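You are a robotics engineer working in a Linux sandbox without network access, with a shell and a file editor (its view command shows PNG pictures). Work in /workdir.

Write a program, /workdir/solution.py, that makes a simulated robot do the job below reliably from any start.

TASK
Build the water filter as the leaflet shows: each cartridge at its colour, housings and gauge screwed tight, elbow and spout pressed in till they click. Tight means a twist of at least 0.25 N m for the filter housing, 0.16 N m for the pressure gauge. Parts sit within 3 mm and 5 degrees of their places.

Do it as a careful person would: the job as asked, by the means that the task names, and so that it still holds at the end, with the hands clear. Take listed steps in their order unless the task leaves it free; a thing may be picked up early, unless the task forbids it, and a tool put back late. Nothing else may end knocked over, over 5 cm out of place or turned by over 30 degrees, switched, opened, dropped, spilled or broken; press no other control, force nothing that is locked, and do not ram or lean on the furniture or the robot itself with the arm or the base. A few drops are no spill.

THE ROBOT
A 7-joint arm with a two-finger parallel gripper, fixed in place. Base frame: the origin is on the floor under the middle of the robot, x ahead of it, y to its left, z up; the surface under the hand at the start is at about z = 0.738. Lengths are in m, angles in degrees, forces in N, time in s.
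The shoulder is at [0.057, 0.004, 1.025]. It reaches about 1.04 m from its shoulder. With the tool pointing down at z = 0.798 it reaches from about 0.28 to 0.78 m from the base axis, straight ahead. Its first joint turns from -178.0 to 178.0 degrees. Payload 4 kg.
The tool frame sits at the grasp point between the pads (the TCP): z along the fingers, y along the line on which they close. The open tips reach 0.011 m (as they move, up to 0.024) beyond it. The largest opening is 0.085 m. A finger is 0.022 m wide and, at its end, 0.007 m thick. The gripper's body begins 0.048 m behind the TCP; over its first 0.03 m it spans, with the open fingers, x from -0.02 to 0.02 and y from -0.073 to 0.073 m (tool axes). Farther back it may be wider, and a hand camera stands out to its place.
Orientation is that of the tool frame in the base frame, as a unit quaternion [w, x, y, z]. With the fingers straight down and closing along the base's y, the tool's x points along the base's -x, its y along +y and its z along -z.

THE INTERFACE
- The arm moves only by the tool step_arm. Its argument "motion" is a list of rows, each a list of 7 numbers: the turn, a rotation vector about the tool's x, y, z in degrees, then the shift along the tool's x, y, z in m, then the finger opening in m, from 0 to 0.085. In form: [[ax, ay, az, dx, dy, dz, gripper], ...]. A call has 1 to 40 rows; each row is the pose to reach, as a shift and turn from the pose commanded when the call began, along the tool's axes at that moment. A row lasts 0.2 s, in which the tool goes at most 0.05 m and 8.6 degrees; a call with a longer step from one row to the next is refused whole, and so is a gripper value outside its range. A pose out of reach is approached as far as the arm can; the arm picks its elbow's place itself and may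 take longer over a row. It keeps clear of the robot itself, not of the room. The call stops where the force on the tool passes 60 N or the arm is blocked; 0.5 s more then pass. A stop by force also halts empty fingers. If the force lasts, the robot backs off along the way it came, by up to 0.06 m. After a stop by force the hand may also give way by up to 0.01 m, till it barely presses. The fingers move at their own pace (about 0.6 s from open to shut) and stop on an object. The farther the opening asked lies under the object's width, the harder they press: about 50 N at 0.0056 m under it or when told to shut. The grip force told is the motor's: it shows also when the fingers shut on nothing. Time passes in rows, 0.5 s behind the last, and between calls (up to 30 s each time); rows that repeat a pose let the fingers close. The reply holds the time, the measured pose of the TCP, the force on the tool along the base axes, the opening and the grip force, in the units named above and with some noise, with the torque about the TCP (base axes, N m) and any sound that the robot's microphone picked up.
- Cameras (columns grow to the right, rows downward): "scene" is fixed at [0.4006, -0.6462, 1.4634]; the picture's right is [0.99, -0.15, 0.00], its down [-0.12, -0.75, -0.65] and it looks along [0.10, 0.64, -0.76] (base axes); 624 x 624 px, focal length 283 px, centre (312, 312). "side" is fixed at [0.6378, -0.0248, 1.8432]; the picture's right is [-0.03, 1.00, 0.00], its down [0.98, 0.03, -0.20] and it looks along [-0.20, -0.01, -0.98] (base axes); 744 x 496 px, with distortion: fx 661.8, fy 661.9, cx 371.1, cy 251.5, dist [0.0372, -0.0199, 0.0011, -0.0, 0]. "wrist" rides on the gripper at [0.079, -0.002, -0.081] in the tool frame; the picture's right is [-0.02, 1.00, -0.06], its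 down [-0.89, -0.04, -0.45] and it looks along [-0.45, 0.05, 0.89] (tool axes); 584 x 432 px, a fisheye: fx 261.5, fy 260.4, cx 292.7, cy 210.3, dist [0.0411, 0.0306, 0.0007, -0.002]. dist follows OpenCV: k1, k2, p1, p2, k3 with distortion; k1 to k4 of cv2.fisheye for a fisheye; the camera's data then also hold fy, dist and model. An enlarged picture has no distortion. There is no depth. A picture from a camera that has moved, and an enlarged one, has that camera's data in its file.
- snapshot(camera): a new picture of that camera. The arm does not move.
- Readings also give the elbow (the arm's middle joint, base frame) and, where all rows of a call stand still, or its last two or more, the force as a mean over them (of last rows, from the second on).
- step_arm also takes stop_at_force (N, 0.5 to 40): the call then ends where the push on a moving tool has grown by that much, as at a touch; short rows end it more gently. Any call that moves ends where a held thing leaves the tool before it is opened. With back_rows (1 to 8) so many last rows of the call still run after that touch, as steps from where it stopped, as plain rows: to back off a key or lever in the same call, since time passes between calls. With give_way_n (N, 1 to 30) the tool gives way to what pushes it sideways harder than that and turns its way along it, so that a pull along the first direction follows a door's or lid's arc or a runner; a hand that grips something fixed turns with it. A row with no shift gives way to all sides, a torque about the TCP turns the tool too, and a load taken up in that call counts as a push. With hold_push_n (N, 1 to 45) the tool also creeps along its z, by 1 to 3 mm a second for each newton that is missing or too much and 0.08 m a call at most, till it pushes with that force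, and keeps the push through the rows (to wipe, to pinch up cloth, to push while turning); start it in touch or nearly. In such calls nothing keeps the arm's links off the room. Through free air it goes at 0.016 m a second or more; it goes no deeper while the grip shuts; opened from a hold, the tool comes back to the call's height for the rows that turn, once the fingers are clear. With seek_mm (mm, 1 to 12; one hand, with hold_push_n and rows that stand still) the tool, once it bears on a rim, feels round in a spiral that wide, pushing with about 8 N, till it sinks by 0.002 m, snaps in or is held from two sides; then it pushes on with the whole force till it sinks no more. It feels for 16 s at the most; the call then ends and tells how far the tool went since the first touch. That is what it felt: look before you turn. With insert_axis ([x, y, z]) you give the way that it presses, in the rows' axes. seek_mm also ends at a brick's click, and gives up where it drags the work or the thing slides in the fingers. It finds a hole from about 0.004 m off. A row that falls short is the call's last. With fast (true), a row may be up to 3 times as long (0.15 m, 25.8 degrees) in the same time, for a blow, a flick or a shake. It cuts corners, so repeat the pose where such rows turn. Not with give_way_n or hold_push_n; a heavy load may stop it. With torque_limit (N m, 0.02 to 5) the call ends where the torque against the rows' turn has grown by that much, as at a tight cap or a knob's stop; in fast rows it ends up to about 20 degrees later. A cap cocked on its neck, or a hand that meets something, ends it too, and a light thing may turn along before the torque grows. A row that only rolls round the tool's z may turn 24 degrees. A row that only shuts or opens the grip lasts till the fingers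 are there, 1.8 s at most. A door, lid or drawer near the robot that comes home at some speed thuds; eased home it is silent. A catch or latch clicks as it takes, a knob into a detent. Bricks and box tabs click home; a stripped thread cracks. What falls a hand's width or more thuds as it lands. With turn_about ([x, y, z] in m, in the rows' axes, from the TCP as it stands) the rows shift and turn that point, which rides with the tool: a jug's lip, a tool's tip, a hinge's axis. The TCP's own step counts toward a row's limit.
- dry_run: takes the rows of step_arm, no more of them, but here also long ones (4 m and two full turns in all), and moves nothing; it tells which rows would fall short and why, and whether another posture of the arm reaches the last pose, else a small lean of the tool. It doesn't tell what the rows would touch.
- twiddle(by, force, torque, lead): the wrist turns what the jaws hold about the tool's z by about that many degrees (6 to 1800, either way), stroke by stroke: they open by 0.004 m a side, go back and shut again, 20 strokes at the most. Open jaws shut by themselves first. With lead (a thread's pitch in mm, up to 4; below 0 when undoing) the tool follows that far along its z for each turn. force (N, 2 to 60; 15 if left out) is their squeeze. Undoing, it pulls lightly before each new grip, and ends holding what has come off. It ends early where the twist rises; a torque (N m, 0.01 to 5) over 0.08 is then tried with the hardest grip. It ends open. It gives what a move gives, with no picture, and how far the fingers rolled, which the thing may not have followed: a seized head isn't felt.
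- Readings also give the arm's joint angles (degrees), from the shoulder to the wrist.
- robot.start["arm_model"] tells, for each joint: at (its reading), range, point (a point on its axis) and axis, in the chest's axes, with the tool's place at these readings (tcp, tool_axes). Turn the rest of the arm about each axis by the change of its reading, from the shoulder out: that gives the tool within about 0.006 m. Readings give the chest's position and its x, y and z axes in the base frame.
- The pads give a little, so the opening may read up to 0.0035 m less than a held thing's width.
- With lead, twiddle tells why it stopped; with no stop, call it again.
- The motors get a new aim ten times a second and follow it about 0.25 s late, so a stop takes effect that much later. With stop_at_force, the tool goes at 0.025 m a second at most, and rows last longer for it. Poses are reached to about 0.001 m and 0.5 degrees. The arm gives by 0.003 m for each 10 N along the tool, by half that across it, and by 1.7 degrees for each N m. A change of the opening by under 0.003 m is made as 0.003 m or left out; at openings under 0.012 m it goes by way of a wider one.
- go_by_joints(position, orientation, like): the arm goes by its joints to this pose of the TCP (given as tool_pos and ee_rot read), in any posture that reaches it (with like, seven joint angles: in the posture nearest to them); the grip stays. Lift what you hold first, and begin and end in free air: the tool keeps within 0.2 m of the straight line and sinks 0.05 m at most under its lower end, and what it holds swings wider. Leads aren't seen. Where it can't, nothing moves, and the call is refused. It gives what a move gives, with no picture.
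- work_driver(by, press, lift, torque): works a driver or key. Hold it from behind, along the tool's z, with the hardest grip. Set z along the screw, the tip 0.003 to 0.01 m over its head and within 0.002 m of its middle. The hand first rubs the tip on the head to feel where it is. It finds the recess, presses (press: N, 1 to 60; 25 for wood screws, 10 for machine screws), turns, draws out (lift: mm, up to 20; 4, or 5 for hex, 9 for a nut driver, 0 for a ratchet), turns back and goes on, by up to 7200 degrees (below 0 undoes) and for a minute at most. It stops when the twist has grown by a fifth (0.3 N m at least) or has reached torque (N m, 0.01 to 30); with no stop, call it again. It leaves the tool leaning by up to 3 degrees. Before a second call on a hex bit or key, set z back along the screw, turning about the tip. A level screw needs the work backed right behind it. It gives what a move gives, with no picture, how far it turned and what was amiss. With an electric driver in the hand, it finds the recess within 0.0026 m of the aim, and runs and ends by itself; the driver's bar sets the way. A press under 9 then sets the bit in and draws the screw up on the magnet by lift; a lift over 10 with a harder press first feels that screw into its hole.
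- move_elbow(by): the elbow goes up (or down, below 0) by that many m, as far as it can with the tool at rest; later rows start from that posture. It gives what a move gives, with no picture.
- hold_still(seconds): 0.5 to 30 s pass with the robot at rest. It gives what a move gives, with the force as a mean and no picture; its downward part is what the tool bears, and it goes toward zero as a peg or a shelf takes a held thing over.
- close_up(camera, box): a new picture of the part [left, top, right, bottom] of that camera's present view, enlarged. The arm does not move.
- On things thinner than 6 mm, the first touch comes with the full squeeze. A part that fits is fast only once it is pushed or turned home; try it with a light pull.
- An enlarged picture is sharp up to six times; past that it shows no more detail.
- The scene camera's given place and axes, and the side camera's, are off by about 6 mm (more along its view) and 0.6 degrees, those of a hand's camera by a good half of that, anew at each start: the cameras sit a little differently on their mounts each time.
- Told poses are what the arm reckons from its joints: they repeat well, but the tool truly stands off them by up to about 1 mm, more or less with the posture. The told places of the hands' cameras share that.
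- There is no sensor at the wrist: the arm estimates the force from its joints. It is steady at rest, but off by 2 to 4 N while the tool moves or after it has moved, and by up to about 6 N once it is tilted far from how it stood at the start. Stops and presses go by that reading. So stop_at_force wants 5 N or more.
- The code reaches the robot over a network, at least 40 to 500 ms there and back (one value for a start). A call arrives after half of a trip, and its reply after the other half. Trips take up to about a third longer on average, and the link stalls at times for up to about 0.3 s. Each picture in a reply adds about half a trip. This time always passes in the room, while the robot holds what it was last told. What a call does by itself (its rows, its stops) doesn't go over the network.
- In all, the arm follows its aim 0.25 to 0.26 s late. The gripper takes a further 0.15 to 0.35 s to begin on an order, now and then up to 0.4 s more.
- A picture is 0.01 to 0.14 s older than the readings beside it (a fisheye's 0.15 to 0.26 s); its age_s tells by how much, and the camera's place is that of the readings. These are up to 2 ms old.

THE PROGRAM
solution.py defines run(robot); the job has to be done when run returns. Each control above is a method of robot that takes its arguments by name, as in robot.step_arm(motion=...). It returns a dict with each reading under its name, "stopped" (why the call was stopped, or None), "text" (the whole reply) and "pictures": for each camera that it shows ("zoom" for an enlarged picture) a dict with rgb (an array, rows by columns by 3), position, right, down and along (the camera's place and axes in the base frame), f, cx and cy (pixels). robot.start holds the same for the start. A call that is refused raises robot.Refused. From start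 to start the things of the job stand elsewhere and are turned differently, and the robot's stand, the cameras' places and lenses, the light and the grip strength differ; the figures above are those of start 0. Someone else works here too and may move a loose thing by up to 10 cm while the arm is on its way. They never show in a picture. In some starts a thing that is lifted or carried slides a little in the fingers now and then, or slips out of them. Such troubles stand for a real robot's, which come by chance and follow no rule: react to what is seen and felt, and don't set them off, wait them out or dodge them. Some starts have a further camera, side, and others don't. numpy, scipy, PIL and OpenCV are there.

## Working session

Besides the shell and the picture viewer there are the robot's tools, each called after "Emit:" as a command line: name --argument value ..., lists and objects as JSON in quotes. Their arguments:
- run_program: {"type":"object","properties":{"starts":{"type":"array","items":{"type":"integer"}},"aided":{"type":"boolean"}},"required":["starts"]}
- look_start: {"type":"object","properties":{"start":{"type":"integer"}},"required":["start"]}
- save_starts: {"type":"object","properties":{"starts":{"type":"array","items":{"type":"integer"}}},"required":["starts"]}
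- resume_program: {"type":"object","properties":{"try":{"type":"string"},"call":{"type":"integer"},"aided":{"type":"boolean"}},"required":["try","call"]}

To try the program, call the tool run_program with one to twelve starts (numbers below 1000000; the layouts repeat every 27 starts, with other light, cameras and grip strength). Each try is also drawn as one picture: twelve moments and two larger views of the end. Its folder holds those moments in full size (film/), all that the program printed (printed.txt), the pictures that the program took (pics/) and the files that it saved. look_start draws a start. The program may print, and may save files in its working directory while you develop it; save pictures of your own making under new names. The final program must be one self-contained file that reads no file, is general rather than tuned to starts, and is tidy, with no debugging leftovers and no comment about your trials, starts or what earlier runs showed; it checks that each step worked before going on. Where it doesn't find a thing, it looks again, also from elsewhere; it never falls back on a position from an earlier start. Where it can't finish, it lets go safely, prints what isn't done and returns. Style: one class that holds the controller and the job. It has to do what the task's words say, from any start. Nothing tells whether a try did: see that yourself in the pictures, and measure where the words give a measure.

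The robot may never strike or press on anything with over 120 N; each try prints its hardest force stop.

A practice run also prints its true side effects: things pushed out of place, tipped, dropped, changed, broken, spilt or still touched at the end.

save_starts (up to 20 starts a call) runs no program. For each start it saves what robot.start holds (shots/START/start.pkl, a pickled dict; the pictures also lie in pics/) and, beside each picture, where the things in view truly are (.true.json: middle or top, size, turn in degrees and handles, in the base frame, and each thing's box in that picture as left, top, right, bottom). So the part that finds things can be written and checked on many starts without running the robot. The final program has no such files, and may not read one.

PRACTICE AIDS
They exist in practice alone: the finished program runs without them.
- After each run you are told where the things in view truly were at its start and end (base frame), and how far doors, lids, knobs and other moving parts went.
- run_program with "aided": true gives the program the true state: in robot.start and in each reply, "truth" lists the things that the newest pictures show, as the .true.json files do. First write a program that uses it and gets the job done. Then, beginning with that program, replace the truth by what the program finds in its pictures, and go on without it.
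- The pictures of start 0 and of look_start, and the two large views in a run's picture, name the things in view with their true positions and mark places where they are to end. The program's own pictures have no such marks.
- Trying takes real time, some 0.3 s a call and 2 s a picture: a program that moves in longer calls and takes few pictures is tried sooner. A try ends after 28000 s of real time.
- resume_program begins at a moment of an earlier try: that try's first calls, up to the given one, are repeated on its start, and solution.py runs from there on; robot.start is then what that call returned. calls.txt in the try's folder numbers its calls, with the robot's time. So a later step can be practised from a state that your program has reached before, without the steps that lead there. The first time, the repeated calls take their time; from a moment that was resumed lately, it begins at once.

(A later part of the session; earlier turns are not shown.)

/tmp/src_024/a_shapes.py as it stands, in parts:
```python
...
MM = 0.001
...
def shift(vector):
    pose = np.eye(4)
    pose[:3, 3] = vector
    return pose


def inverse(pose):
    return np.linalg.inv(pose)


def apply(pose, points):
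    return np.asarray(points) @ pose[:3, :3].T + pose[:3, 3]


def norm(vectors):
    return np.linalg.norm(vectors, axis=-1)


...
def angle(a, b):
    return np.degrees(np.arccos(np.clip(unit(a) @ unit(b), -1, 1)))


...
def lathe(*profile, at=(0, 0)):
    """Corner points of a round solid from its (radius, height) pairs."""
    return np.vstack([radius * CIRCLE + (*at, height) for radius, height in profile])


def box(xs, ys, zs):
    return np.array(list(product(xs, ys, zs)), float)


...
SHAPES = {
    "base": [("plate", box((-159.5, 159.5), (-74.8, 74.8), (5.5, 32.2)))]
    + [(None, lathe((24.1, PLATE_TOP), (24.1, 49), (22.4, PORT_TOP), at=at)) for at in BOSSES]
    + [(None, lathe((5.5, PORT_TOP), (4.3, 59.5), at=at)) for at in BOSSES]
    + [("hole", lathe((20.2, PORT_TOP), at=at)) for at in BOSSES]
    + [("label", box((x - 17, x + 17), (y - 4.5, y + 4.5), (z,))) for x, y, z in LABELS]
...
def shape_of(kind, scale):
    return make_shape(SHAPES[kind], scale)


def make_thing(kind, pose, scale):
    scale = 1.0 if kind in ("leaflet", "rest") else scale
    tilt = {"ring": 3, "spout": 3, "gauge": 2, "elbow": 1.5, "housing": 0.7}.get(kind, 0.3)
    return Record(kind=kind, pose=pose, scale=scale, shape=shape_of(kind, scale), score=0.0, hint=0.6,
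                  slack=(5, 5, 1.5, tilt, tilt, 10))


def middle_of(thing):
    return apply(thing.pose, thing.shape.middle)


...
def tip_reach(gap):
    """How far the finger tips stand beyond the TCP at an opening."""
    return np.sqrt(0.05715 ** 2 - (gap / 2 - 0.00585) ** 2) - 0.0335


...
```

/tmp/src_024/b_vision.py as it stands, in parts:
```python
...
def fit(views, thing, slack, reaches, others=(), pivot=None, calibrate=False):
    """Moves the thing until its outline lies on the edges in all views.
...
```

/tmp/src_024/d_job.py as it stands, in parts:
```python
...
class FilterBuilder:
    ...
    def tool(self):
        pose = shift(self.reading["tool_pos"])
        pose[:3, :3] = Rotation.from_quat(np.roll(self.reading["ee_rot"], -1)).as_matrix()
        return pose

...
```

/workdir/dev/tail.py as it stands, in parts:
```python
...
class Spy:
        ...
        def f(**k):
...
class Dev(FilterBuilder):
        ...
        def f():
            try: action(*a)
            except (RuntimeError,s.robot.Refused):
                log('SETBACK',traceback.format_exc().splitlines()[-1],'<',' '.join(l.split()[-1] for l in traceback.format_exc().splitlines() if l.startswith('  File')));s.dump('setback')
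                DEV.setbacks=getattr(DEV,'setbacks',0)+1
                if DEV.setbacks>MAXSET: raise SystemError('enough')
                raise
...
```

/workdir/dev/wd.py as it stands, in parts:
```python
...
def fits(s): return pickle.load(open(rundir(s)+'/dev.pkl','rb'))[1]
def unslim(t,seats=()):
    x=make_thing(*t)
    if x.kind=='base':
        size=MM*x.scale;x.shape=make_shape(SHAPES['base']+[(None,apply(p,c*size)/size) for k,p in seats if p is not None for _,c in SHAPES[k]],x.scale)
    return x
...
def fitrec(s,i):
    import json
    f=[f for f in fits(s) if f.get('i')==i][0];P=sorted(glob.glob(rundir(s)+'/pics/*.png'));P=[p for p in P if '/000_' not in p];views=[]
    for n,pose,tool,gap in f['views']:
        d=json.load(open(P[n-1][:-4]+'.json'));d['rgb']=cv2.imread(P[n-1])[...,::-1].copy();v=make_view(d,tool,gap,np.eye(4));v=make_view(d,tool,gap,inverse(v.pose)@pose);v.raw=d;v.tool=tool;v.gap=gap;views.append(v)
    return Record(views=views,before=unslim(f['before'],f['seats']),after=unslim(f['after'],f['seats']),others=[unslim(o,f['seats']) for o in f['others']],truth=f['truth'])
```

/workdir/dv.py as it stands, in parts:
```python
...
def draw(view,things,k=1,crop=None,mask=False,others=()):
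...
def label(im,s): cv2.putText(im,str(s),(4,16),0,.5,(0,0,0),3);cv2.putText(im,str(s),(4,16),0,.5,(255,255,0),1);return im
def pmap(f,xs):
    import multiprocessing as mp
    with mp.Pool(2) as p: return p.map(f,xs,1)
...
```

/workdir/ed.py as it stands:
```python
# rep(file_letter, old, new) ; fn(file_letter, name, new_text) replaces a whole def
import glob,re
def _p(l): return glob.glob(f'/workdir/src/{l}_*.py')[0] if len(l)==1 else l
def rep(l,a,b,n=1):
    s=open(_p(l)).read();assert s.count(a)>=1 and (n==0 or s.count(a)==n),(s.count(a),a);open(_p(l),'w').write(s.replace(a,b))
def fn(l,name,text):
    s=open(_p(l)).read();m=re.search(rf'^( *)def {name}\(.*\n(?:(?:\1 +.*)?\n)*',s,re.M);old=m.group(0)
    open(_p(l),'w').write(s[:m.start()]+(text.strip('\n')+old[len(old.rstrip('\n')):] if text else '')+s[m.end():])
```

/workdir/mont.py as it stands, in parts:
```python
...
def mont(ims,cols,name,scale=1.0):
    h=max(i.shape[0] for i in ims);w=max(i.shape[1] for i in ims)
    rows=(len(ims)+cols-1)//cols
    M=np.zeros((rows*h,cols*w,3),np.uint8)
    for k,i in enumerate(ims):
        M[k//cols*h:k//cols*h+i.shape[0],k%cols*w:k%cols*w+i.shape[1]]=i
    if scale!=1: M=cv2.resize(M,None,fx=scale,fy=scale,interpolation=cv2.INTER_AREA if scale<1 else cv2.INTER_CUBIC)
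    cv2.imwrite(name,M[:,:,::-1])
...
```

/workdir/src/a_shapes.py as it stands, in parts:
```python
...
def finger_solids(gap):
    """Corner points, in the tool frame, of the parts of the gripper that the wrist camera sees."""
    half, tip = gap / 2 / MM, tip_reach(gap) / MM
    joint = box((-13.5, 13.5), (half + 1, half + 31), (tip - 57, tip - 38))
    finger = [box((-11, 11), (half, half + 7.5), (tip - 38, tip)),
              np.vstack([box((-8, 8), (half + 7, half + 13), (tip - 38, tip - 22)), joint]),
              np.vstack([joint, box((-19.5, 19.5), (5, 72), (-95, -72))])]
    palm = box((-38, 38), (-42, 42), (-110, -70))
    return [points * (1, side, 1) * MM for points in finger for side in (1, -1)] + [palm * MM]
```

```bash
cd /workdir && ./lg 47 1040 1225 | grep -v 'go_b' | cut -c1-150 | awk 'NR<45 || /#/' ; ./lg 47 | grep -n 'gauge' | cut -c1-170 | sed -n 1,40p
```

```text
1051.7 #90 refit base sc 0.57 moved [-1.4 -0.2 -0.1] [-0.0 0.0 -0.0] err [-1.5 0.7 -0.1] tilt 0.0/0 yaw -116.0/-116.0
1053.4 #91 load gauge sc 0.64 moved [ 0.1 -0.3 -0.3] [1.5 1.4 0.5] err [ 1.2 -3.3 -2.3] tilt 2.0/3
1055.6 .step [-0.4 2.0 0.4 -0.7 -1.6 -0.4 0.0] p [506.4 225.6 865.6] F [ 4.1 1.8 -0.9] Tz -0.53 g 40.1 
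1058.4 .step [-0.0 0.0 0.0 25.3 -0.2 27.4 0.0] {'saf': 8} p [507.3 226.0 835.7] F [3.5 0.6 0.9] Tz -0.33 g 40.1 STOP stopped in row 10: the force on t
1059.3 .step [ 0.3 -0.1 -0.0 -2.2 -0.3 -2.1 0.0] p [506.6 225.0 838.3] F [ 2.0 1.7 -1.4] Tz -0.44 g 40.1 
1061.0 .step [ 0.0 -0.0 0.0 6.7 1.4 8.0 0.0] {'saf': 8} p [507.4 226.0 835.7] F [2.1 0.6 0.5] Tz -0.36 g 40.1 STOP stopped in row 5: the force on the 
1062.0 .step [-0.4 0.1 -0.1 -2.1 -0.4 -2.1 0.0] p [506.9 224.9 838.6] F [1.3 0.5 0.0] Tz -0.37 g 40.1 
1063.7 .step [-0.0 0.0 0.0 7.8 1.1 7.0 0.0] {'saf': 8} p [507.4 225.7 835.8] F [1.5 1.1 0.8] Tz -0.32 g 40.1 STOP stopped in row 5: the force on the t
1064.6 .step [-0.2 0.3 0.2 -1.9 -0.3 -2.3 0.0] p [506.3 225.8 838.8] F [ 0.6 0.3 -1.1] Tz -0.25 g 40.1 
1066.2 .step [-0.0 0.0 -0.0 8.2 -0.3 6.7 0.0] {'saf': 8} p [506.9 226.4 835.7] F [ 1.3 -0.3 0.7] Tz -0.13 g 40.1 STOP stopped in row 5: the force on t
1067.3 .step [ 0.3 -0.2 -0.1 -2.5 -0.0 -1.8 0.0] p [507.3 226.6 838.5] F [ 2.2 -2.5 -0.5] Tz -0.23 g 40.1 
1069.3 .step [ 0.0 -0.0 -0.0 7.4 -1.5 7.3 0.0] {'saf': 8} p [506.5 226.0 835.2] F [ 3.8 -2.1 -0.7] Tz -0.22 g 40.1 STOP stopped in row 6: the force on
1070.2 .step [ 0.2 0.3 -0.2 -2.4 0.5 -1.9 0.0] p [506.6 225.7 838.2] F [ 2.0 -1.4 -0.3] Tz -0.05 g 40.1 
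1072.2 .step [ 0.0 0.0 0.0 6.0 -1.2 7.9 0.0] {'saf': 8} p [505.9 225.1 835.5] F [ 2.0 0.5 -0.1] Tz -0.1 g 40.1 STOP stopped in row 6: the force on the
1073.1 .step [-0.1 -0.5 0.1 -1.9 1.3 -2.4 0.0] p [508.4 226.1 838.4] F [ 2.0 -1.2 -1.4] Tz -0.23 g 40.1 
1074.6 .step [ 0.0 0.0 -0.0 5.8 0.2 8.5 0.0] {'saf': 8} p [508.1 225.5 835.4] F [ 0.9 -0.4 0.9] Tz -0.12 g 40.1 STOP stopped in row 4: the force on th
1075.5 .step [ 0.0 0.1 0.1 -1.6 -0.9 -2.6 0.0] p [507.0 226.1 838.6] F [0.8 0.6 0.7] Tz -0.25 g 40.1 
1077.4 .step [-0.0 -0.0 -0.0 7.3 2.9 7.1 0.0] {'saf': 8} p [508.2 226.8 835.7] F [ 0.7 -1.3 1.4] Tz -0.17 g 40.1 STOP stopped in row 6: the force on t
1078.5 .step [-0.1 0.2 0.0 -2.5 -1.4 -1.8 0.0] p [506.1 225.5 838.3] F [ 3.5 -0.2 -1.2] Tz -0.56 g 40.1 
1080.2 .step [ 0.0 0.0 -0.0 9.2 0.9 5.7 0.0] {'saf': 8} p [506.5 226.5 835.3] F [ 2.0 -0.9 0.0] Tz -0.27 g 40.1 STOP stopped in row 5: the force on th
1081.1 .step [-0.2 0.5 0.0 -2.7 0.3 -1.6 0.0] p [506.9 225.3 838.4] F [ 1.7 0.8 -1.9] Tz -0.33 g 40.1 
1082.9 .step [ 0.0 -0.0 -0.0 8.5 -2.0 5.8 0.0] {'saf': 8} p [506.3 226.7 835.8] F [ 2.3 0.3 -0.2] Tz -0.25 g 40.1 STOP stopped in row 5: the force on 
1083.8 .step [ 0.3 -0.5 0.1 -2.9 0.4 -1.4 0.0] p [507.3 225.5 838.1] F [ 2.2 -0.2 -2.6] Tz -0.32 g 40.1 
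1085.6 .step [ 0.0 -0.0 -0.0 6.7 -3.0 8.1 0.0] {'saf': 8} p [506.2 224.4 835.5] F [ 1.5 0.2 -2.0] Tz -0.24 g 40.1 STOP stopped in row 6: the force on 
1086.6 .step [-0.1 -0.1 0.0 -1.3 1.3 -2.9 0.0] p [506.5 226.5 838.4] F [ 3.4 -0.7 0.5] Tz -0.4 g 40.1 
1088.8 .step [-0.0 0.0 -0.0 4.8 -1.0 9.4 0.0] {'saf': 8} p [506.4 225.2 835.3] F [ 1.5 0.8 -2.2] Tz -0.24 g 40.1 STOP stopped in row 7: the force on t
1089.7 .step [-0.1 -0.1 0.0 -1.8 0.8 -2.4 0.0] p [506.9 226.7 837.6] F [ 0.9 0.2 -1.9] Tz -0.28 g 40.1 
1091.4 .step [-0.0 0.0 -0.0 5.1 1.9 8.9 0.0] {'saf': 8} p [508.3 226.3 835.4] F [ 0.6 0.8 -0.4] Tz -0.15 g 40.1 STOP stopped in row 5: the force on th
1092.3 .step [-0.1 -0.1 0.0 -2.1 -1.3 -2.1 0.0] p [506.9 225.4 838.5] F [-0.2 -1.0 -1.2] Tz -0.1 g 40.1 
1093.5 .step [ 0.0 -0.0 -0.0 -18.5 0.1 -20.0 0.0] p [506.9 225.9 865.8] F [ 0.0 -0.9 -1.4] Tz -0.23 g 40.1 
1095.8 #92 refit base sc 0.57 moved [ 0.6 -0.0 0.1] [0.0 0.0 0.1] err [-0.8 0.7 -0.0] tilt 0.0/0 yaw -115.9/-116.0
1097.4 #93 load gauge sc 0.75 moved [ 0.3 -0.1 0.4] [ 0.3 0.8 -0.1] err [ 1.7 -3.5 -2.0] tilt 0.7/1
1099.8 .step [ 0.1 0.8 -0.2 -0.2 0.3 0.3 0.0] p [507.2 225.6 866.1] F [ 3.0 -2.4 1.2] Tz -0.4 g 40.1 
1103.0 .step [-0.0 -0.0 -0.0 24.9 -0.1 27.8 0.0] {'saf': 8} p [507.6 225.3 835.6] F [ 1.1 -1.7 0.1] Tz -0.04 g 40.1 STOP stopped in row 12: the force 
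1103.9 .step [-0.1 -0.1 -0.1 -1.8 -0.0 -2.4 0.0] p [507.4 225.1 838.4] F [ 3.3 1.1 -3.5] Tz -0.46 g 40.1 
1105.5 .step [-0.0 -0.0 -0.0 6.6 1.4 8.1 0.0] {'saf': 8} p [507.6 225.3 835.5] F [ 4.2 1.2 -0.6] Tz -0.51 g 40.1 STOP stopped in row 4: the force on t
1106.4 .step [ 0.1 -0.0 0.3 -1.8 -0.0 -2.4 0.0] p [507.8 226.6 838.3] F [ 3.5 1.2 -3.0] Tz -0.63 g 40.1 
1108.0 .step [ 0.0 0.0 -0.0 7.6 1.1 7.0 0.0] {'saf': 8} p [507.9 226.1 835.4] F [ 3.1 1.6 -0.4] Tz -0.5 g 40.1 STOP stopped in row 4: the force on the
1108.9 .step [ 0.1 0.3 -0.3 -2.3 -0.5 -1.9 0.0] p [508.0 226.4 838.4] F [ 0.4 1.1 -0.8] Tz -0.23 g 40.1 
1110.7 .step [-0.0 0.0 -0.0 7.9 -0.3 6.6 0.0] {'saf': 8} p [507.3 226.3 835.4] F [2.0 0.6 1.0] Tz -0.3 g 40.1 STOP stopped in row 5: the force on the 
1111.6 .step [-0.3 -0.0 -0.2 -2.6 -0.1 -1.7 0.0] p [508.0 225.0 838.3] F [ 2.7 0.5 -2.2] Tz -0.48 g 40.1 
1113.4 .step [-0.0 0.0 0.0 7.2 -1.4 7.3 0.0] {'saf': 8} p [507.3 225.1 835.7] F [3.3 1.5 0.2] Tz -0.42 g 40.1 STOP stopped in row 5: the force on the 
1114.3 .step [ 0.1 0.0 0.3 -1.8 0.3 -2.4 0.0] p [507.6 226.2 838.3] F [ 3.0 0.8 -1.3] Tz -0.51 g 40.1 
1116.3 .step [-0.0 -0.0 -0.0 6.3 -1.2 8.5 0.0] {'saf': 8} p [507.5 226.2 835.5] F [ 1.0 1.4 -0.4] Tz -0.26 g 40.1 STOP stopped in row 6: the force on 
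1146.5 #94 load gauge sc 0.71 moved [-0.4 -0.3 0.8] [0.8 0.9 0.3] err [-2.2 -3.2 -1.6] tilt 1.0/2
1185.0 #95 load gauge sc 0.74 moved [ 0.3 0.4 -0.1] [-0.3 -0.4 -0.0] err [-2.7 -3.6 -1.9] tilt 0.4/3
124: 936.3 == next gauge
125: 948.3   #80 exam gauge sc 0.72 moved [ 0.3 -1.0  1.8] [-0.4  1.0  0.3] err [1.4 0.1 0.9] tilt 179.8/180
126: 948.3  plan gauge 45 10.9 ((8, 180), 120) 1.3s
127: 962.8   #82 refit gauge sc 0.71 moved [-0.2  0.3  0.0] [-0.0  0.0 -0.0] err [1.1 0.4 1.0] tilt 179.8/180
128: 972.1   #83 load gauge sc 0.70 moved [-0.0  0.5  0.3] [ 0.0 -0.2 -0.0] err [0.2 1.0 0.9] tilt 179.9/180
130: 992.6   #84 load gauge sc 0.66 moved [-0.2  0.1  0.1] [ 0.1 -0.2 -0.1] err [ 0.7  0.6 -0.4] tilt 90.0/90
131:1003.5   #85 refit gauge sc 0.67 moved [ 0.2 -0.9 -0.5] [ 0.1  0.1 -0.0] err [ 1.1  0.6 -0.6] tilt 89.7/90
132:1012.4   #86 exam gauge sc 0.57 moved [-0.6  0.0  0.5] [-1.2 -2.9  0.0] err [ 0.5  0.7 -0.1] tilt 92.8/90
133:1012.4  plan gauge 45 2.0 ((4, 180), 45) 1.2s
134:1025.8   #88 refit gauge sc 0.67 moved [ 1.5 -0.1 -0.0] [-0.2  0.1  0.0] err [ 1.9  0.5 -0.1] tilt 92.8/90
135:1035.4   #89 load gauge sc 0.73 moved [-0.1  0.2 -4.0] [-0.1  0.4 -0.3] err [ 2.0  0.1 -2.9] tilt 92.6/90
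138:1053.4   #91 load gauge sc 0.64 moved [ 0.1 -0.3 -0.3] [1.5 1.4 0.5] err [ 1.2 -3.3 -2.3] tilt 2.0/3
140:1097.4   #93 load gauge sc 0.75 moved [ 0.3 -0.1  0.4] [ 0.3  0.8 -0.1] err [ 1.7 -3.5 -2.0] tilt 0.7/1
141:1138.0 SETBACK RuntimeError: the gauge doesn't go in < f mount_next mount_next put
142:1146.5   #94 load gauge sc 0.71 moved [-0.4 -0.3  0.8] [0.8 0.9 0.3] err [-2.2 -3.2 -1.6] tilt 1.0/2
143:1185.0   #95 load gauge sc 0.74 moved [ 0.3  0.4 -0.1] [-0.3 -0.4 -0.0] err [-2.7 -3.6 -1.9] tilt 0.4/3
144:1220.7 SETBACK RuntimeError: the gauge doesn't go in < f put
146:1289.6 == next gauge
147:1314.7   #96 exam gauge sc 0.75 moved [-0.3  0.0  0.5] [ 0.3  0.1 -0.0] err [0.2 1.0 0.1] tilt 55.0/55
148:1314.7  plan gauge 45 0.9 ((3, 180), 30) 0.7s
149:1322.5   #98 refit gauge sc 0.77 moved [-0.0  0.1  0.0] [-0.0 -0.0  0.0] err [0.2 1.1 0.1] tilt 55.0/55
150:1332.8   #99 load gauge sc 0.77 moved [-0.3  0.2 -0.2] [-0.3 -0.2  0.3] err [-0.3  0.7  0.6] tilt 54.8/55
152:1342.0   #101 load gauge sc 0.83 moved [ 0.2 -0.1 -0.2] [-0.1 -1.9  0.1] err [-0.2  0.3 -1.1] tilt 2.0/0
153:1351.7   #102 refit gauge sc 0.68 moved [ 0.0  0.2 -0.0] [ 0.5 -1.5 -0.0] err [-0.8  1.1 -0.5] tilt 1.8/0
154:1351.7  twist gauge [-220] -163 cost 12.4 (0, 0) [  3  39 -38  90  29  60 148] 1.3s
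155:1363.3   #103 refit gauge sc 0.72 moved [ 0.5 -1.4 -0.2] [-0.1  0.0 -0.1] err [-0.3 -0.3 -0.7] tilt 1.7/0
156:1521.5   #104 exam gauge sc 0.60 moved [0.6 0.5 1.6] [0.1 0.2 0.4] err [0.9 1.2 1.4] tilt 0.3/0
158:1523.3 CONFIRM gauge (-50, -45.2) {'aside': 0.4, 'above': 1.4, 'lean': 0.3, 'turn': 0.0} True
```

```bash
cd /workdir && ./lg 27 745 770 | cut -c1-190; ./lg 27 1055 1085 | cut -c1-190
```

```text
 748.9 .go_b [-33 31 -1 102 81 -11 -40] p [ 659.3 -316.2 968.7] F [0.0 4.6 3.5] Tz -0.54 g 66.9 
 753.2 .go_b [-61 41 0 93 136 -71 -44] p [ 442.9 -267.0 902.9] F [2.2 0.5 0.6] Tz -0.09 g 66.9 
 754.8 .go_b [-61 51 0 95 132 -63 -34] p [ 443.6 -266.8 803.4] F [1.5 0.4 2.8] Tz 0.05 g 66.9 
 756.3 #60 refit housing sc 0.88 moved [-0.1 1.2 0.3] [ 0.0 -0.2 0.0] err [0.6 1.1 0.3] tilt 90.6/91
 758.2 .step [ 0.0 0.2 -0.0 0.6 -0.8 5.5 66.6] p [ 445.7 -262.6 799.8] F [ 1.2 -0.6 2.8] Tz 0.13 g 66.9 
 761.8 .step [ 0.0 0.0 -0.0 0.0 0.0 40.0 66.6] {'saf': 8} p [ 463.8 -241.3 772.1] F [-1.4 0.9 2.7] Tz -0.25 g 66.9 
 764.0 .step [0.0 0.0 0.0 0.0 0.0 0.0 0.0] p [ 463.4 -241.0 772.2] F [0.2 0.3 3.5] Tz -0.1 g 53.2 
 766.1 .step [ -0.1 -0.2 -0.0 25.2 0.1 -24.7 0.0] p [ 462.9 -240.5 806.9] F [0.7 0.5 0.5] Tz -0.14 g 42.0 STOP stopped in row 5: the held thing left the tool; the commande 
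 766.1 SETBACK RuntimeError: the housing slipped out of the fingers < f mount_next mount_next take move step note
 767.6 .go_b [-57 45 0 97 130 -64 -38] p [ 467.0 -245.1 853.2] F [1.6 1.5 3.6] Tz -0.01 g 0.0 STOP the held thing left the tool; the commanded pose is now the 
 767.6 SETBACK RuntimeError: a move was stopped: the held thing left the tool; the commanded pose is now the measured one < f let_go travel swing
 769.6 .step [ 0.0 0.0 0.0 0.0 0.0 0.0 85.0] p [ 465.1 -243.6 847.5] F [ 0.9 -0.4 2.8] Tz 0.02 g 85.1 
1055.5 #72 exam housing sc 0.85 moved [-0.4 -0.0 2.4] [ 0.3 -0.8 -0.0] err [ 0.9 0.1 -0.1] tilt 90.4/91
1055.5 plan housing 25 2.6 ((5, 180), 75) 0.5s
1058.7 .step [ 0.0 0.0 0.0 0.0 0.0 0.0 66.6] p [ 633.4 -188.6 931.3] F [ 0.1 -0.1 0.4] Tz 0.01 g 67.2 
1066.0 .go_b [-33 59 0 54 -15 71 110] p [ 632.8 -271.0 817.7] F [-0.2 0.4 1.9] Tz -0.18 g 67.2 
1067.5 #74 refit housing sc 0.81 moved [0.4 0.9 0.0] [-0.2 -0.0 -0.0] err [ 1.2 0.9 -0.0] tilt 90.4/91
1069.4 .step [-0.0 0.0 0.2 0.9 -0.0 5.2 66.6] p [ 633.2 -269.1 813.1] F [ 0.0 -0.4 1.4] Tz 0.01 g 67.2 
1073.0 .step [-0.0 -0.0 0.0 0.0 0.0 40.0 66.6] {'saf': 8} p [ 636.0 -258.3 774.0] F [ 0.0 -0.7 0.7] Tz 0.08 g 67.2 
1075.2 .step [0.0 0.0 0.0 0.0 0.0 0.0 0.0] p [ 636.3 -258.6 774.5] F [ 0.2 -0.6 1.1] Tz 0.07 g 52.9 
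1077.1 .step [ 0.0 0.1 0.0 9.6 -0.1 -33.9 0.0] p [ 636.4 -258.8 809.8] F [ 0.6 0.8 -2.1] Tz -0.07 g 52.9 
1078.6 #75 load housing sc 0.87 moved [ 0.2 -0.3 -0.6] [-0.1 0.6 0.0] err [ 0.3 0.7 -0.3] tilt 89.9/91
1078.6 REFUSED go_by_joints it found no way there; nothing moved [-32.6 41.5 -0.0 95.9 -70.5 86.7 -41.4]
1083.3 .go_b [-24 57 5 55 -20 79 71] p [ 618.0 -189.2 832.2] F [-1.1 0.2 0.7] Tz -0.21 g 30.5 STOP the held thing left the tool; the commanded pose is now the 
1083.3 SETBACK RuntimeError: the housing slipped out of the fingers < swing f call _answer f mount_next mount_next put hover travel swing swing note
```

```bash
cd /workdir && for s in 27 34 42 43 47 49 44; do echo $s $(ls runs/024_start$s/pics/*.png | wc -l) $(ls runs/024_start$s/pics/*.png | tail -1); done; cat > /tmp/t3.py <<'E'
exec(open('/workdir/dev/wd.py').read())
for s in (27,34,42,43,44,47): print(s,max(v[0] for f in fits(s) if 'views' in f for v in f['views']),[(f['i'],f['tag']) for f in fits(s) if 'i' in f and f['after'][0]=='gauge' and f['tag']=='load'],[x['size'] for f in fits(s)[:1] for x in f['truth'] if 'gauge' in x['name']][:1],fits(s)[3]['things'][0][2])
ims=[]
for s,i in ((47,83),(47,89),(47,99)):
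    r=fitrec(s,i);v=r.views[0]
    ims+=[label(draw(v,[t],crop=460),f'{i} {fit([v],t,(1,)*6,()).score:.2f}') for t in (r.before,r.after)[:1+(i==89)]]
mont(ims,4,'/tmp/a.png')
E
./py /tmp/t3.py
```

```text
27 165 runs/024_start27/pics/882_zoom.png
34 173 runs/024_start34/pics/900_zoom.png
42 137 runs/024_start42/pics/845_zoom.png
43 192 runs/024_start43/pics/998_zoom.png
47 246 runs/024_start47/pics/998_wrist.png
49 109 runs/024_start49/pics/397_zoom.png
44 242 runs/024_start44/pics/999_zoom.png
27 162 [(90, 'load'), (92, 'load')] [[0.039, 0.039, 0.038]] 0.981828081881851
34 170 [(97, 'load'), (99, 'load')] [[0.042, 0.042, 0.041]] 1.0593822351692666
42 134 [(83, 'load'), (85, 'load'), (87, 'load')] [[0.038, 0.038, 0.037]] 0.945002638732359
43 189 [(104, 'load'), (106, 'load')] [[0.039, 0.039, 0.038]] 0.9650002301235507
44 239 [(104, 'load'), (106, 'load')] [[0.038, 0.038, 0.037]] 0.9502357734990977
47 243 [(83, 'load'), (84, 'load'), (89, 'load'), (91, 'load'), (93, 'load'), (94, 'load'), (95, 'load'), (99, 'load'), (101, 'load')] [[0.041, 0.041, 0.04]] 1.0178660216173248
```

View /tmp/a.png

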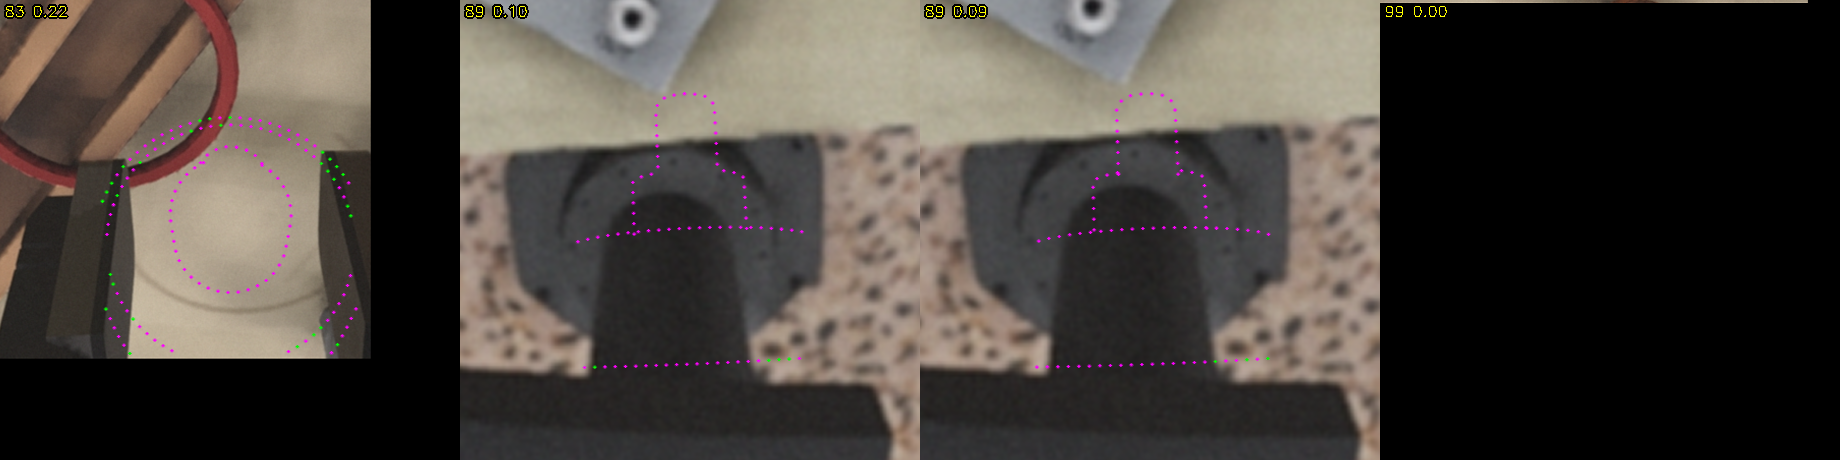

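```bash
cd /workdir && sed -i "s|P=sorted(glob.glob(rundir(s)+'/pics/\*.png'));|P=sorted(glob.glob(rundir(s)+'/pics/*.png'),key=lambda p:int(p.split('/')[-1].split('_')[0]));|" dev/wd.py && ./py /tmp/t3.py >/dev/null
```

```text
(no output)
```

View /tmp/a.png

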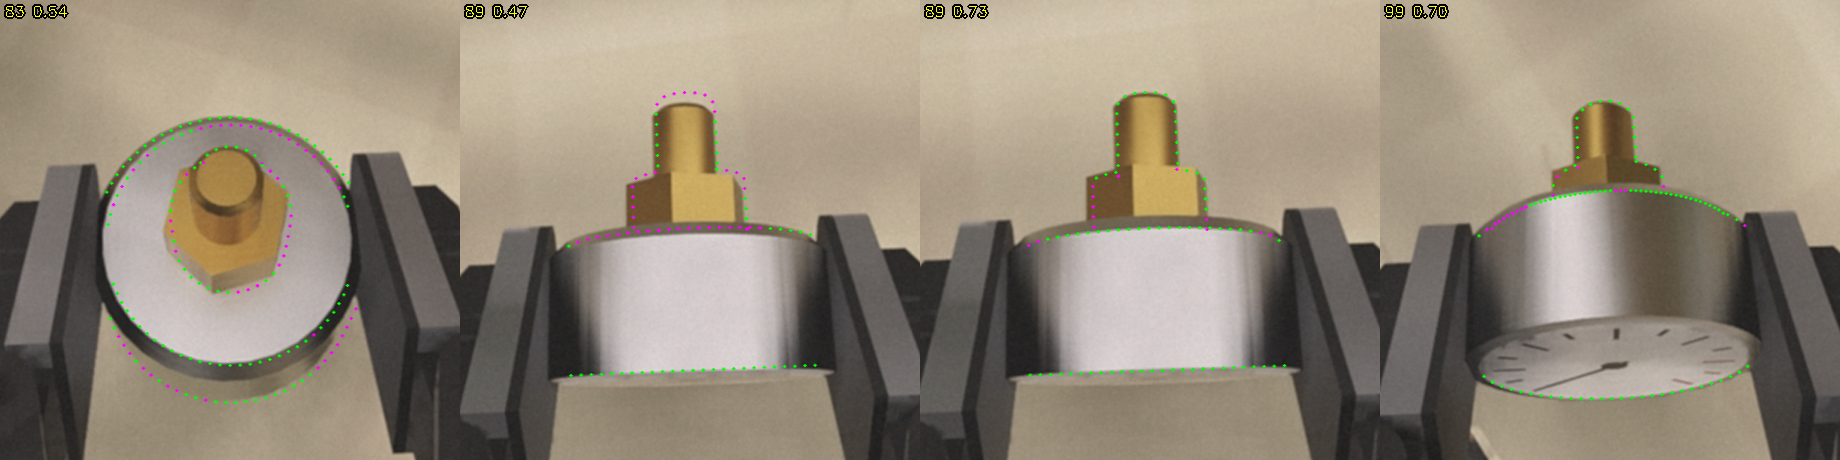

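```bash
cd /workdir && cat > /tmp/t4.py <<'E'
exec(open('/workdir/dev/wd.py').read())
np.set_printoptions(precision=1)
E={}
for d in sorted(glob.glob('/workdir/runs/02[1-4]*/dev.pkl')):
    s=d.split('/')[-2];prev=None
    for f in fits(s):
        if f['tag']!='load': 
            if f['tag'] in('exam','next'): prev=None
            continue
        a=unslim(f['after']);b=unslim(f['before']);T=f['views'][0][2];c=[x for x in f['truth'] if a.kind in x['name']]
        if not c: continue
        x=min(c,key=lambda x:norm(middle_of(a)-x['centre']));tc=apply(inverse(T),x['centre'])*1e3
        e=apply(inverse(T),middle_of(a))*1e3-tc;eb=apply(inverse(T),middle_of(b))*1e3-tc;g=-T[2,:3]
        E.setdefault(a.kind,[]).append(e)
        sl=None if prev is None else tc-prev[0]
        if a.kind not in('elbow','spout') and (norm(e)>2.6 or (sl is not None and norm(sl)>2.5) or (prev is None and norm(eb)>3)): print(s[2:],f['i'],a.kind,'slide',sl if prev else ('first',-eb),'g',g,prev and prev[1],'err',e,'tilt',round(angle(a.pose[:3,2],Z)),x['tilt'])
        prev=(tc,g)
for k,e in E.items(): print(k,len(e),np.median(e,0),np.std(e,0))
E
./py /tmp/t4.py
```

```text
1_start24 7 gauge slide [-13.9  -0.7   4.9] g [ 0.2 -0.   1. ] [0.5 0.  0.9] err [-0.3  0.4 -0.4] tilt 89 90
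2_start13 45 housing slide ('first', array([-1.6,  0.9,  2.5])) g [ 0.7 -0.   0.7] None err [ 1.4 -1.  -2.6] tilt 90 91
2_start13 47 housing slide [-0.4 -0.8 -0. ] g [-0.7  0.   0.7] [ 0.7 -0.   0.7] err [ 3.1 -0.5  2. ] tilt 4 0
2_start13 68 housing slide ('first', array([-14.5,   0. ,  22.2])) g [-0.7  0.   0.7] None err [ 2.6 -0.2 -7.8] tilt 84 90
2_start13 83 gauge slide ('first', array([-1. ,  0.6,  2.1])) g [-0.3 -0.   1. ] None err [ 1.5 -0.7 -2.2] tilt 45 45
2_start3 78 housing slide [0.8 0.6 2.9] g [ 0.9 -0.   0.5] [-0.5 -0.   0.9] err [ 0.6 -0.1 -0.5] tilt 2 1
3_start11 10 ring slide ('first', array([1.1, 3.1, 2.4])) g [0.3 0.1 0.9] None err [ 0.5  1.6 -1.1] tilt 35 36
3_start12 20 ring slide ('first', array([-1.2,  3. ,  2.3])) g [-0.2  0.2  1. ] None err [-4.6 -2.2 10.6] tilt 25 28
3_start14 10 ring slide ('first', array([ 6.3, -4. ,  6.2])) g [ 0.1 -0.1  1. ] None err [-1.8 -0.6  2.5] tilt 37 39
4_start34 31 cartridge slide ('first', array([ 0.8, -0.9,  1.2])) g [0. 0. 1.] None err [ 1.3  0.5 -3. ] tilt 1 0
4_start34 33 cartridge slide [-0.1  0.3 -0.5] g [-0. -0.  1.] [0. 0. 1.] err [ 0.6  1.  -2.4] tilt 1 1
4_start34 54 housing slide [-1.1  1.   1.8] g [0.7 0.  0.7] [-0.7  0.   0.7] err [ 2.1 -0.2 -1.6] tilt 2 1
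4_start34 75 housing slide ('first', array([ 3.3, -0.2,  1.6])) g [0. 0. 1.] None err [-0.2  0.6 -1.5] tilt 0 0
4_start43 85 housing slide [-1.   0.9  6.5] g [-1. -0. -0.] [0. 0. 1.] err [ 0.3 -0.7  3.4] tilt 23 22
4_start43 86 housing slide [-0.  -0.4  0.1] g [-0.9 -0.   0.4] [-1. -0. -0.] err [ 0.3 -0.2  3.1] tilt 0 1
4_start44 86 housing slide [ 0.6  0.8 -1.6] g [-1.   0.   0.3] [0.3 0.  1. ] err [-0.8 -0.3  2.5] tilt 4 1
4_start47 89 gauge slide ('first', array([-2.2, -0.2, -0.8])) g [-0.7  0.   0.7] None err [-0.9 -0.   3.4] tilt 93 90
4_start47 91 gauge slide [ 0.  -0.1 -0.2] g [0.7 0.  0.7] [-0.7  0.   0.7] err [-0.8  0.1  4.1] tilt 2 3
4_start47 93 gauge slide [ 0.2 -0.2 -0.2] g [ 0.7 -0.   0.7] [0.7 0.  0.7] err [-1.4  0.5  4.1] tilt 1 1
4_start47 94 gauge slide [-0.5  0.5  0.1] g [ 0.7 -0.   0.7] [ 0.7 -0.   0.7] err [-1.9 -0.2  3.8] tilt 1 2
4_start47 95 gauge slide [ 0.7  0.2 -0.9] g [ 0.7 -0.   0.8] [ 0.7 -0.   0.7] err [-2.2 -0.4  4.4] tilt 0 3
4_start49 15 ring slide [-12.    0.8   8.9] g [0. 0. 1.] [-0. -0.  1.] err [ 4.3  2.2 -5.6] tilt 19 24
4_start49 17 ring slide [ 0.7 -0.7 -0.7] g [-0.1  0.3  0.9] [0. 0. 1.] err [ 3.4  2.6 -5.3] tilt 1 7
gauge 36 [ 0.7  0.1 -0.9] [1.  0.5 1.8]
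elbow 33 [0.4 0.1 0. ] [0.9 0.5 1.1]
spout 16 [-0.3  0.2  2. ] [0.9 0.4 0.7]
ring 110 [-0.   0.2 -0. ] [0.9 0.7 1.4]
cartridge 48 [ 0.6  0.1 -0.5] [0.7 0.6 0.7]
housing 60 [ 0.9  0.1 -0. ] [0.7 0.5 1.5]
```

```bash
cd /workdir && python - <<'E'
from ed import *
rep('a','''    palm = box((-38, 38), (-42, 42), (-110, -70))
    return [points * (1, side, 1) * MM for points in finger for side in (1, -1)] + [palm * MM]''','''    palm = [box((-38, 38), (0, 42), (-110, -70)), box((-20, 20), (0, 25), (-70, -54))]
    return [points * (1, side, 1) * MM for points in finger + palm for side in (1, -1)]''')
E
cat > dev/gauge_test.py <<'E'
exec(open('/workdir/dev/wd.py').read())
np.set_printoptions(precision=2)
from functools import lru_cache
fits=lru_cache(None)(fits)
R=[]
for d in sorted(glob.glob('/workdir/runs/02[1-4]*/dev.pkl')):
    s=d.split('/')[-2]
    for f in fits(s):
        if 'i' in f and f['after'][0]=='gauge' and f['tag'] in('load','exam','refit'):
            r=fitrec(s,f['i']);c=[x for x in r.truth if 'gauge' in x['name']]
            if c and norm(middle_of(r.after)-c[0]['centre'])<.008: r.c=np.array(c[0]['centre']);r.tilt=c[0]['tilt'];r.tag=f['tag'];r.name=(s,f['i']);R.append(r)
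print(len(R))
stem=[("brass", lathe((3.6, 0), (4.4, 1), (4.4, 14))), ("brass", lathe((8.2, 12.5), (8.2, 22.2)))]
def run(model):
    SHAPES['gauge']=model;shape_of.cache_clear();rng=np.random.default_rng(0);out={}
    for r in R:
        for k in range(3):
            t=make_thing('gauge',shift(r.c-middle_of(r.after)+rng.normal(0,.001,3))@r.after.pose,r.after.scale)
            if r.tag=='load':
                pads=r.views[0].tool@shift((tip_reach(r.views[0].gap)-.009)*Z);g=fit(r.views,t,(4,.5,4,1,8,5),(7,5,3,2,1.5,1),(),pads)
            elif r.tag=='exam': g=fit(r.views,t,t.slack,(7,5,3,2,1.5),r.others)
            else: g=fit(r.views,t,(2,2,.5,.3,.3,2),(5,3,2,1.5),r.others)
            e=(middle_of(g)-r.c)*1e3
            out.setdefault(r.tag,[]).append([g.score,*(e@r.views[0].tool[:3,:3] if r.tag!='exam' else e),e@g.pose[:3,2],norm(e),abs(angle(g.pose[:3,2],Z)-r.tilt)])
    return ' \n'.join(f'{k} mean {np.mean(v,0)} sd {np.std(v,0)[1:5]} min {np.min(v,0)[0]:.2f} max {np.max(v,0)[5:]}' for k,v in out.items())
E
cat > /tmp/t5.py <<'E'
exec(open('/workdir/dev/gauge_test.py').read())
M=[SHAPES['gauge'],
 [("steel",lathe((20.1,24.2),(20.1,37.2))),("bevel",lathe((18,22.2),(20.1,24.2))),("bevel",lathe((20.1,37.2),(18.3,39.2))),("dial", lathe((18.3, 39.5))),("hole", lathe((2, 39.6))), ("back", lathe((18, 22.2)))]+stem,
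 [("steel",lathe((20.1,24.2),(20.1,38.5))),("bevel",lathe((18,22.2),(20.1,24.2))),("dial", lathe((18.3, 39.2))),("hole", lathe((2, 39.6))), ("back", lathe((18, 22.2)))]+stem,
 [("steel",lathe((20.1,24.2),(20.1,38.5))),("bevel",lathe((18,22.2),(20.1,24.2))),("face", lathe((20.1, 38.6))),("hole", lathe((2, 39.6))), ("back", lathe((18, 22.2)))]+stem]
for o in pmap(run,M): print(o,'\n')
ims=[cv2.resize(draw(r.views[0],[r.after],crop=400),None,fx=1,fy=1) for r in R if r.tag=='load'][::4][:10]+[draw(r.views[0],[r.after],crop=400) for r in R if r.tag=='refit'][::8][:5]
mont(ims,5,'/tmp/a.png')
E
./py /tmp/t5.py
```

```text
104
refit mean [ 0.61  0.12  0.04  0.01 -0.18  1.26  0.81] sd [0.91 0.45 0.98 1.01] min 0.38 max [3.34 3.04] 
load mean [ 0.67  0.44  0.06 -0.42  0.35  1.62  2.69] sd [0.98 0.66 1.22 1.23] min 0.33 max [5.17 8.48] 
exam mean [ 0.61  0.2  -0.    0.84  0.64  1.21  0.98] sd [0.45 0.59 0.69 0.91] min 0.47 max [2.07 5.03] 

refit mean [ 0.61  0.08  0.04 -0.08 -0.15  1.36  0.82] sd [1.07 0.44 0.98 1.04] min 0.40 max [4.22 3.11] 
load mean [ 0.65  0.45  0.1  -0.44  0.86  2.37  3.21] sd [1.48 0.67 2.1  1.84] min 0.30 max [ 7.83 11.58] 
exam mean [0.62 0.21 0.02 1.16 0.94 1.51 0.79] sd [0.49 0.63 0.79 1.07] min 0.49 max [2.48 3.74] 

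refit mean [ 0.63  0.37  0.04  0.03 -0.24  1.25  0.81] sd [0.9  0.42 0.94 0.99] min 0.34 max [4.79 3.11] 
load mean [0.63 0.47 0.06 0.04 0.27 1.88 2.48] sd [1.14 0.7  1.7  1.37] min 0.30 max [6.36 5.53] 
exam mean [ 0.64  0.29 -0.    0.23  0.    0.86  1.23] sd [0.44 0.59 0.49 0.59] min 0.54 max [1.85 3.88] 

refit mean [ 0.71  0.36  0.04 -0.   -0.23  1.26  0.81] sd [0.89 0.44 0.91 0.97] min 0.39 max [3.35 3.08] 
load mean [ 0.65  0.84  0.08 -0.21  0.55  2.74  2.61] sd [2.02 0.69 2.26 2.07] min 0.21 max [10.3  11.57] 
exam mean [ 0.77  0.33 -0.04  0.38  0.16  0.96  0.7 ] sd [0.44 0.62 0.5  0.7 ] min 0.53 max [1.81 3.8 ] 
```

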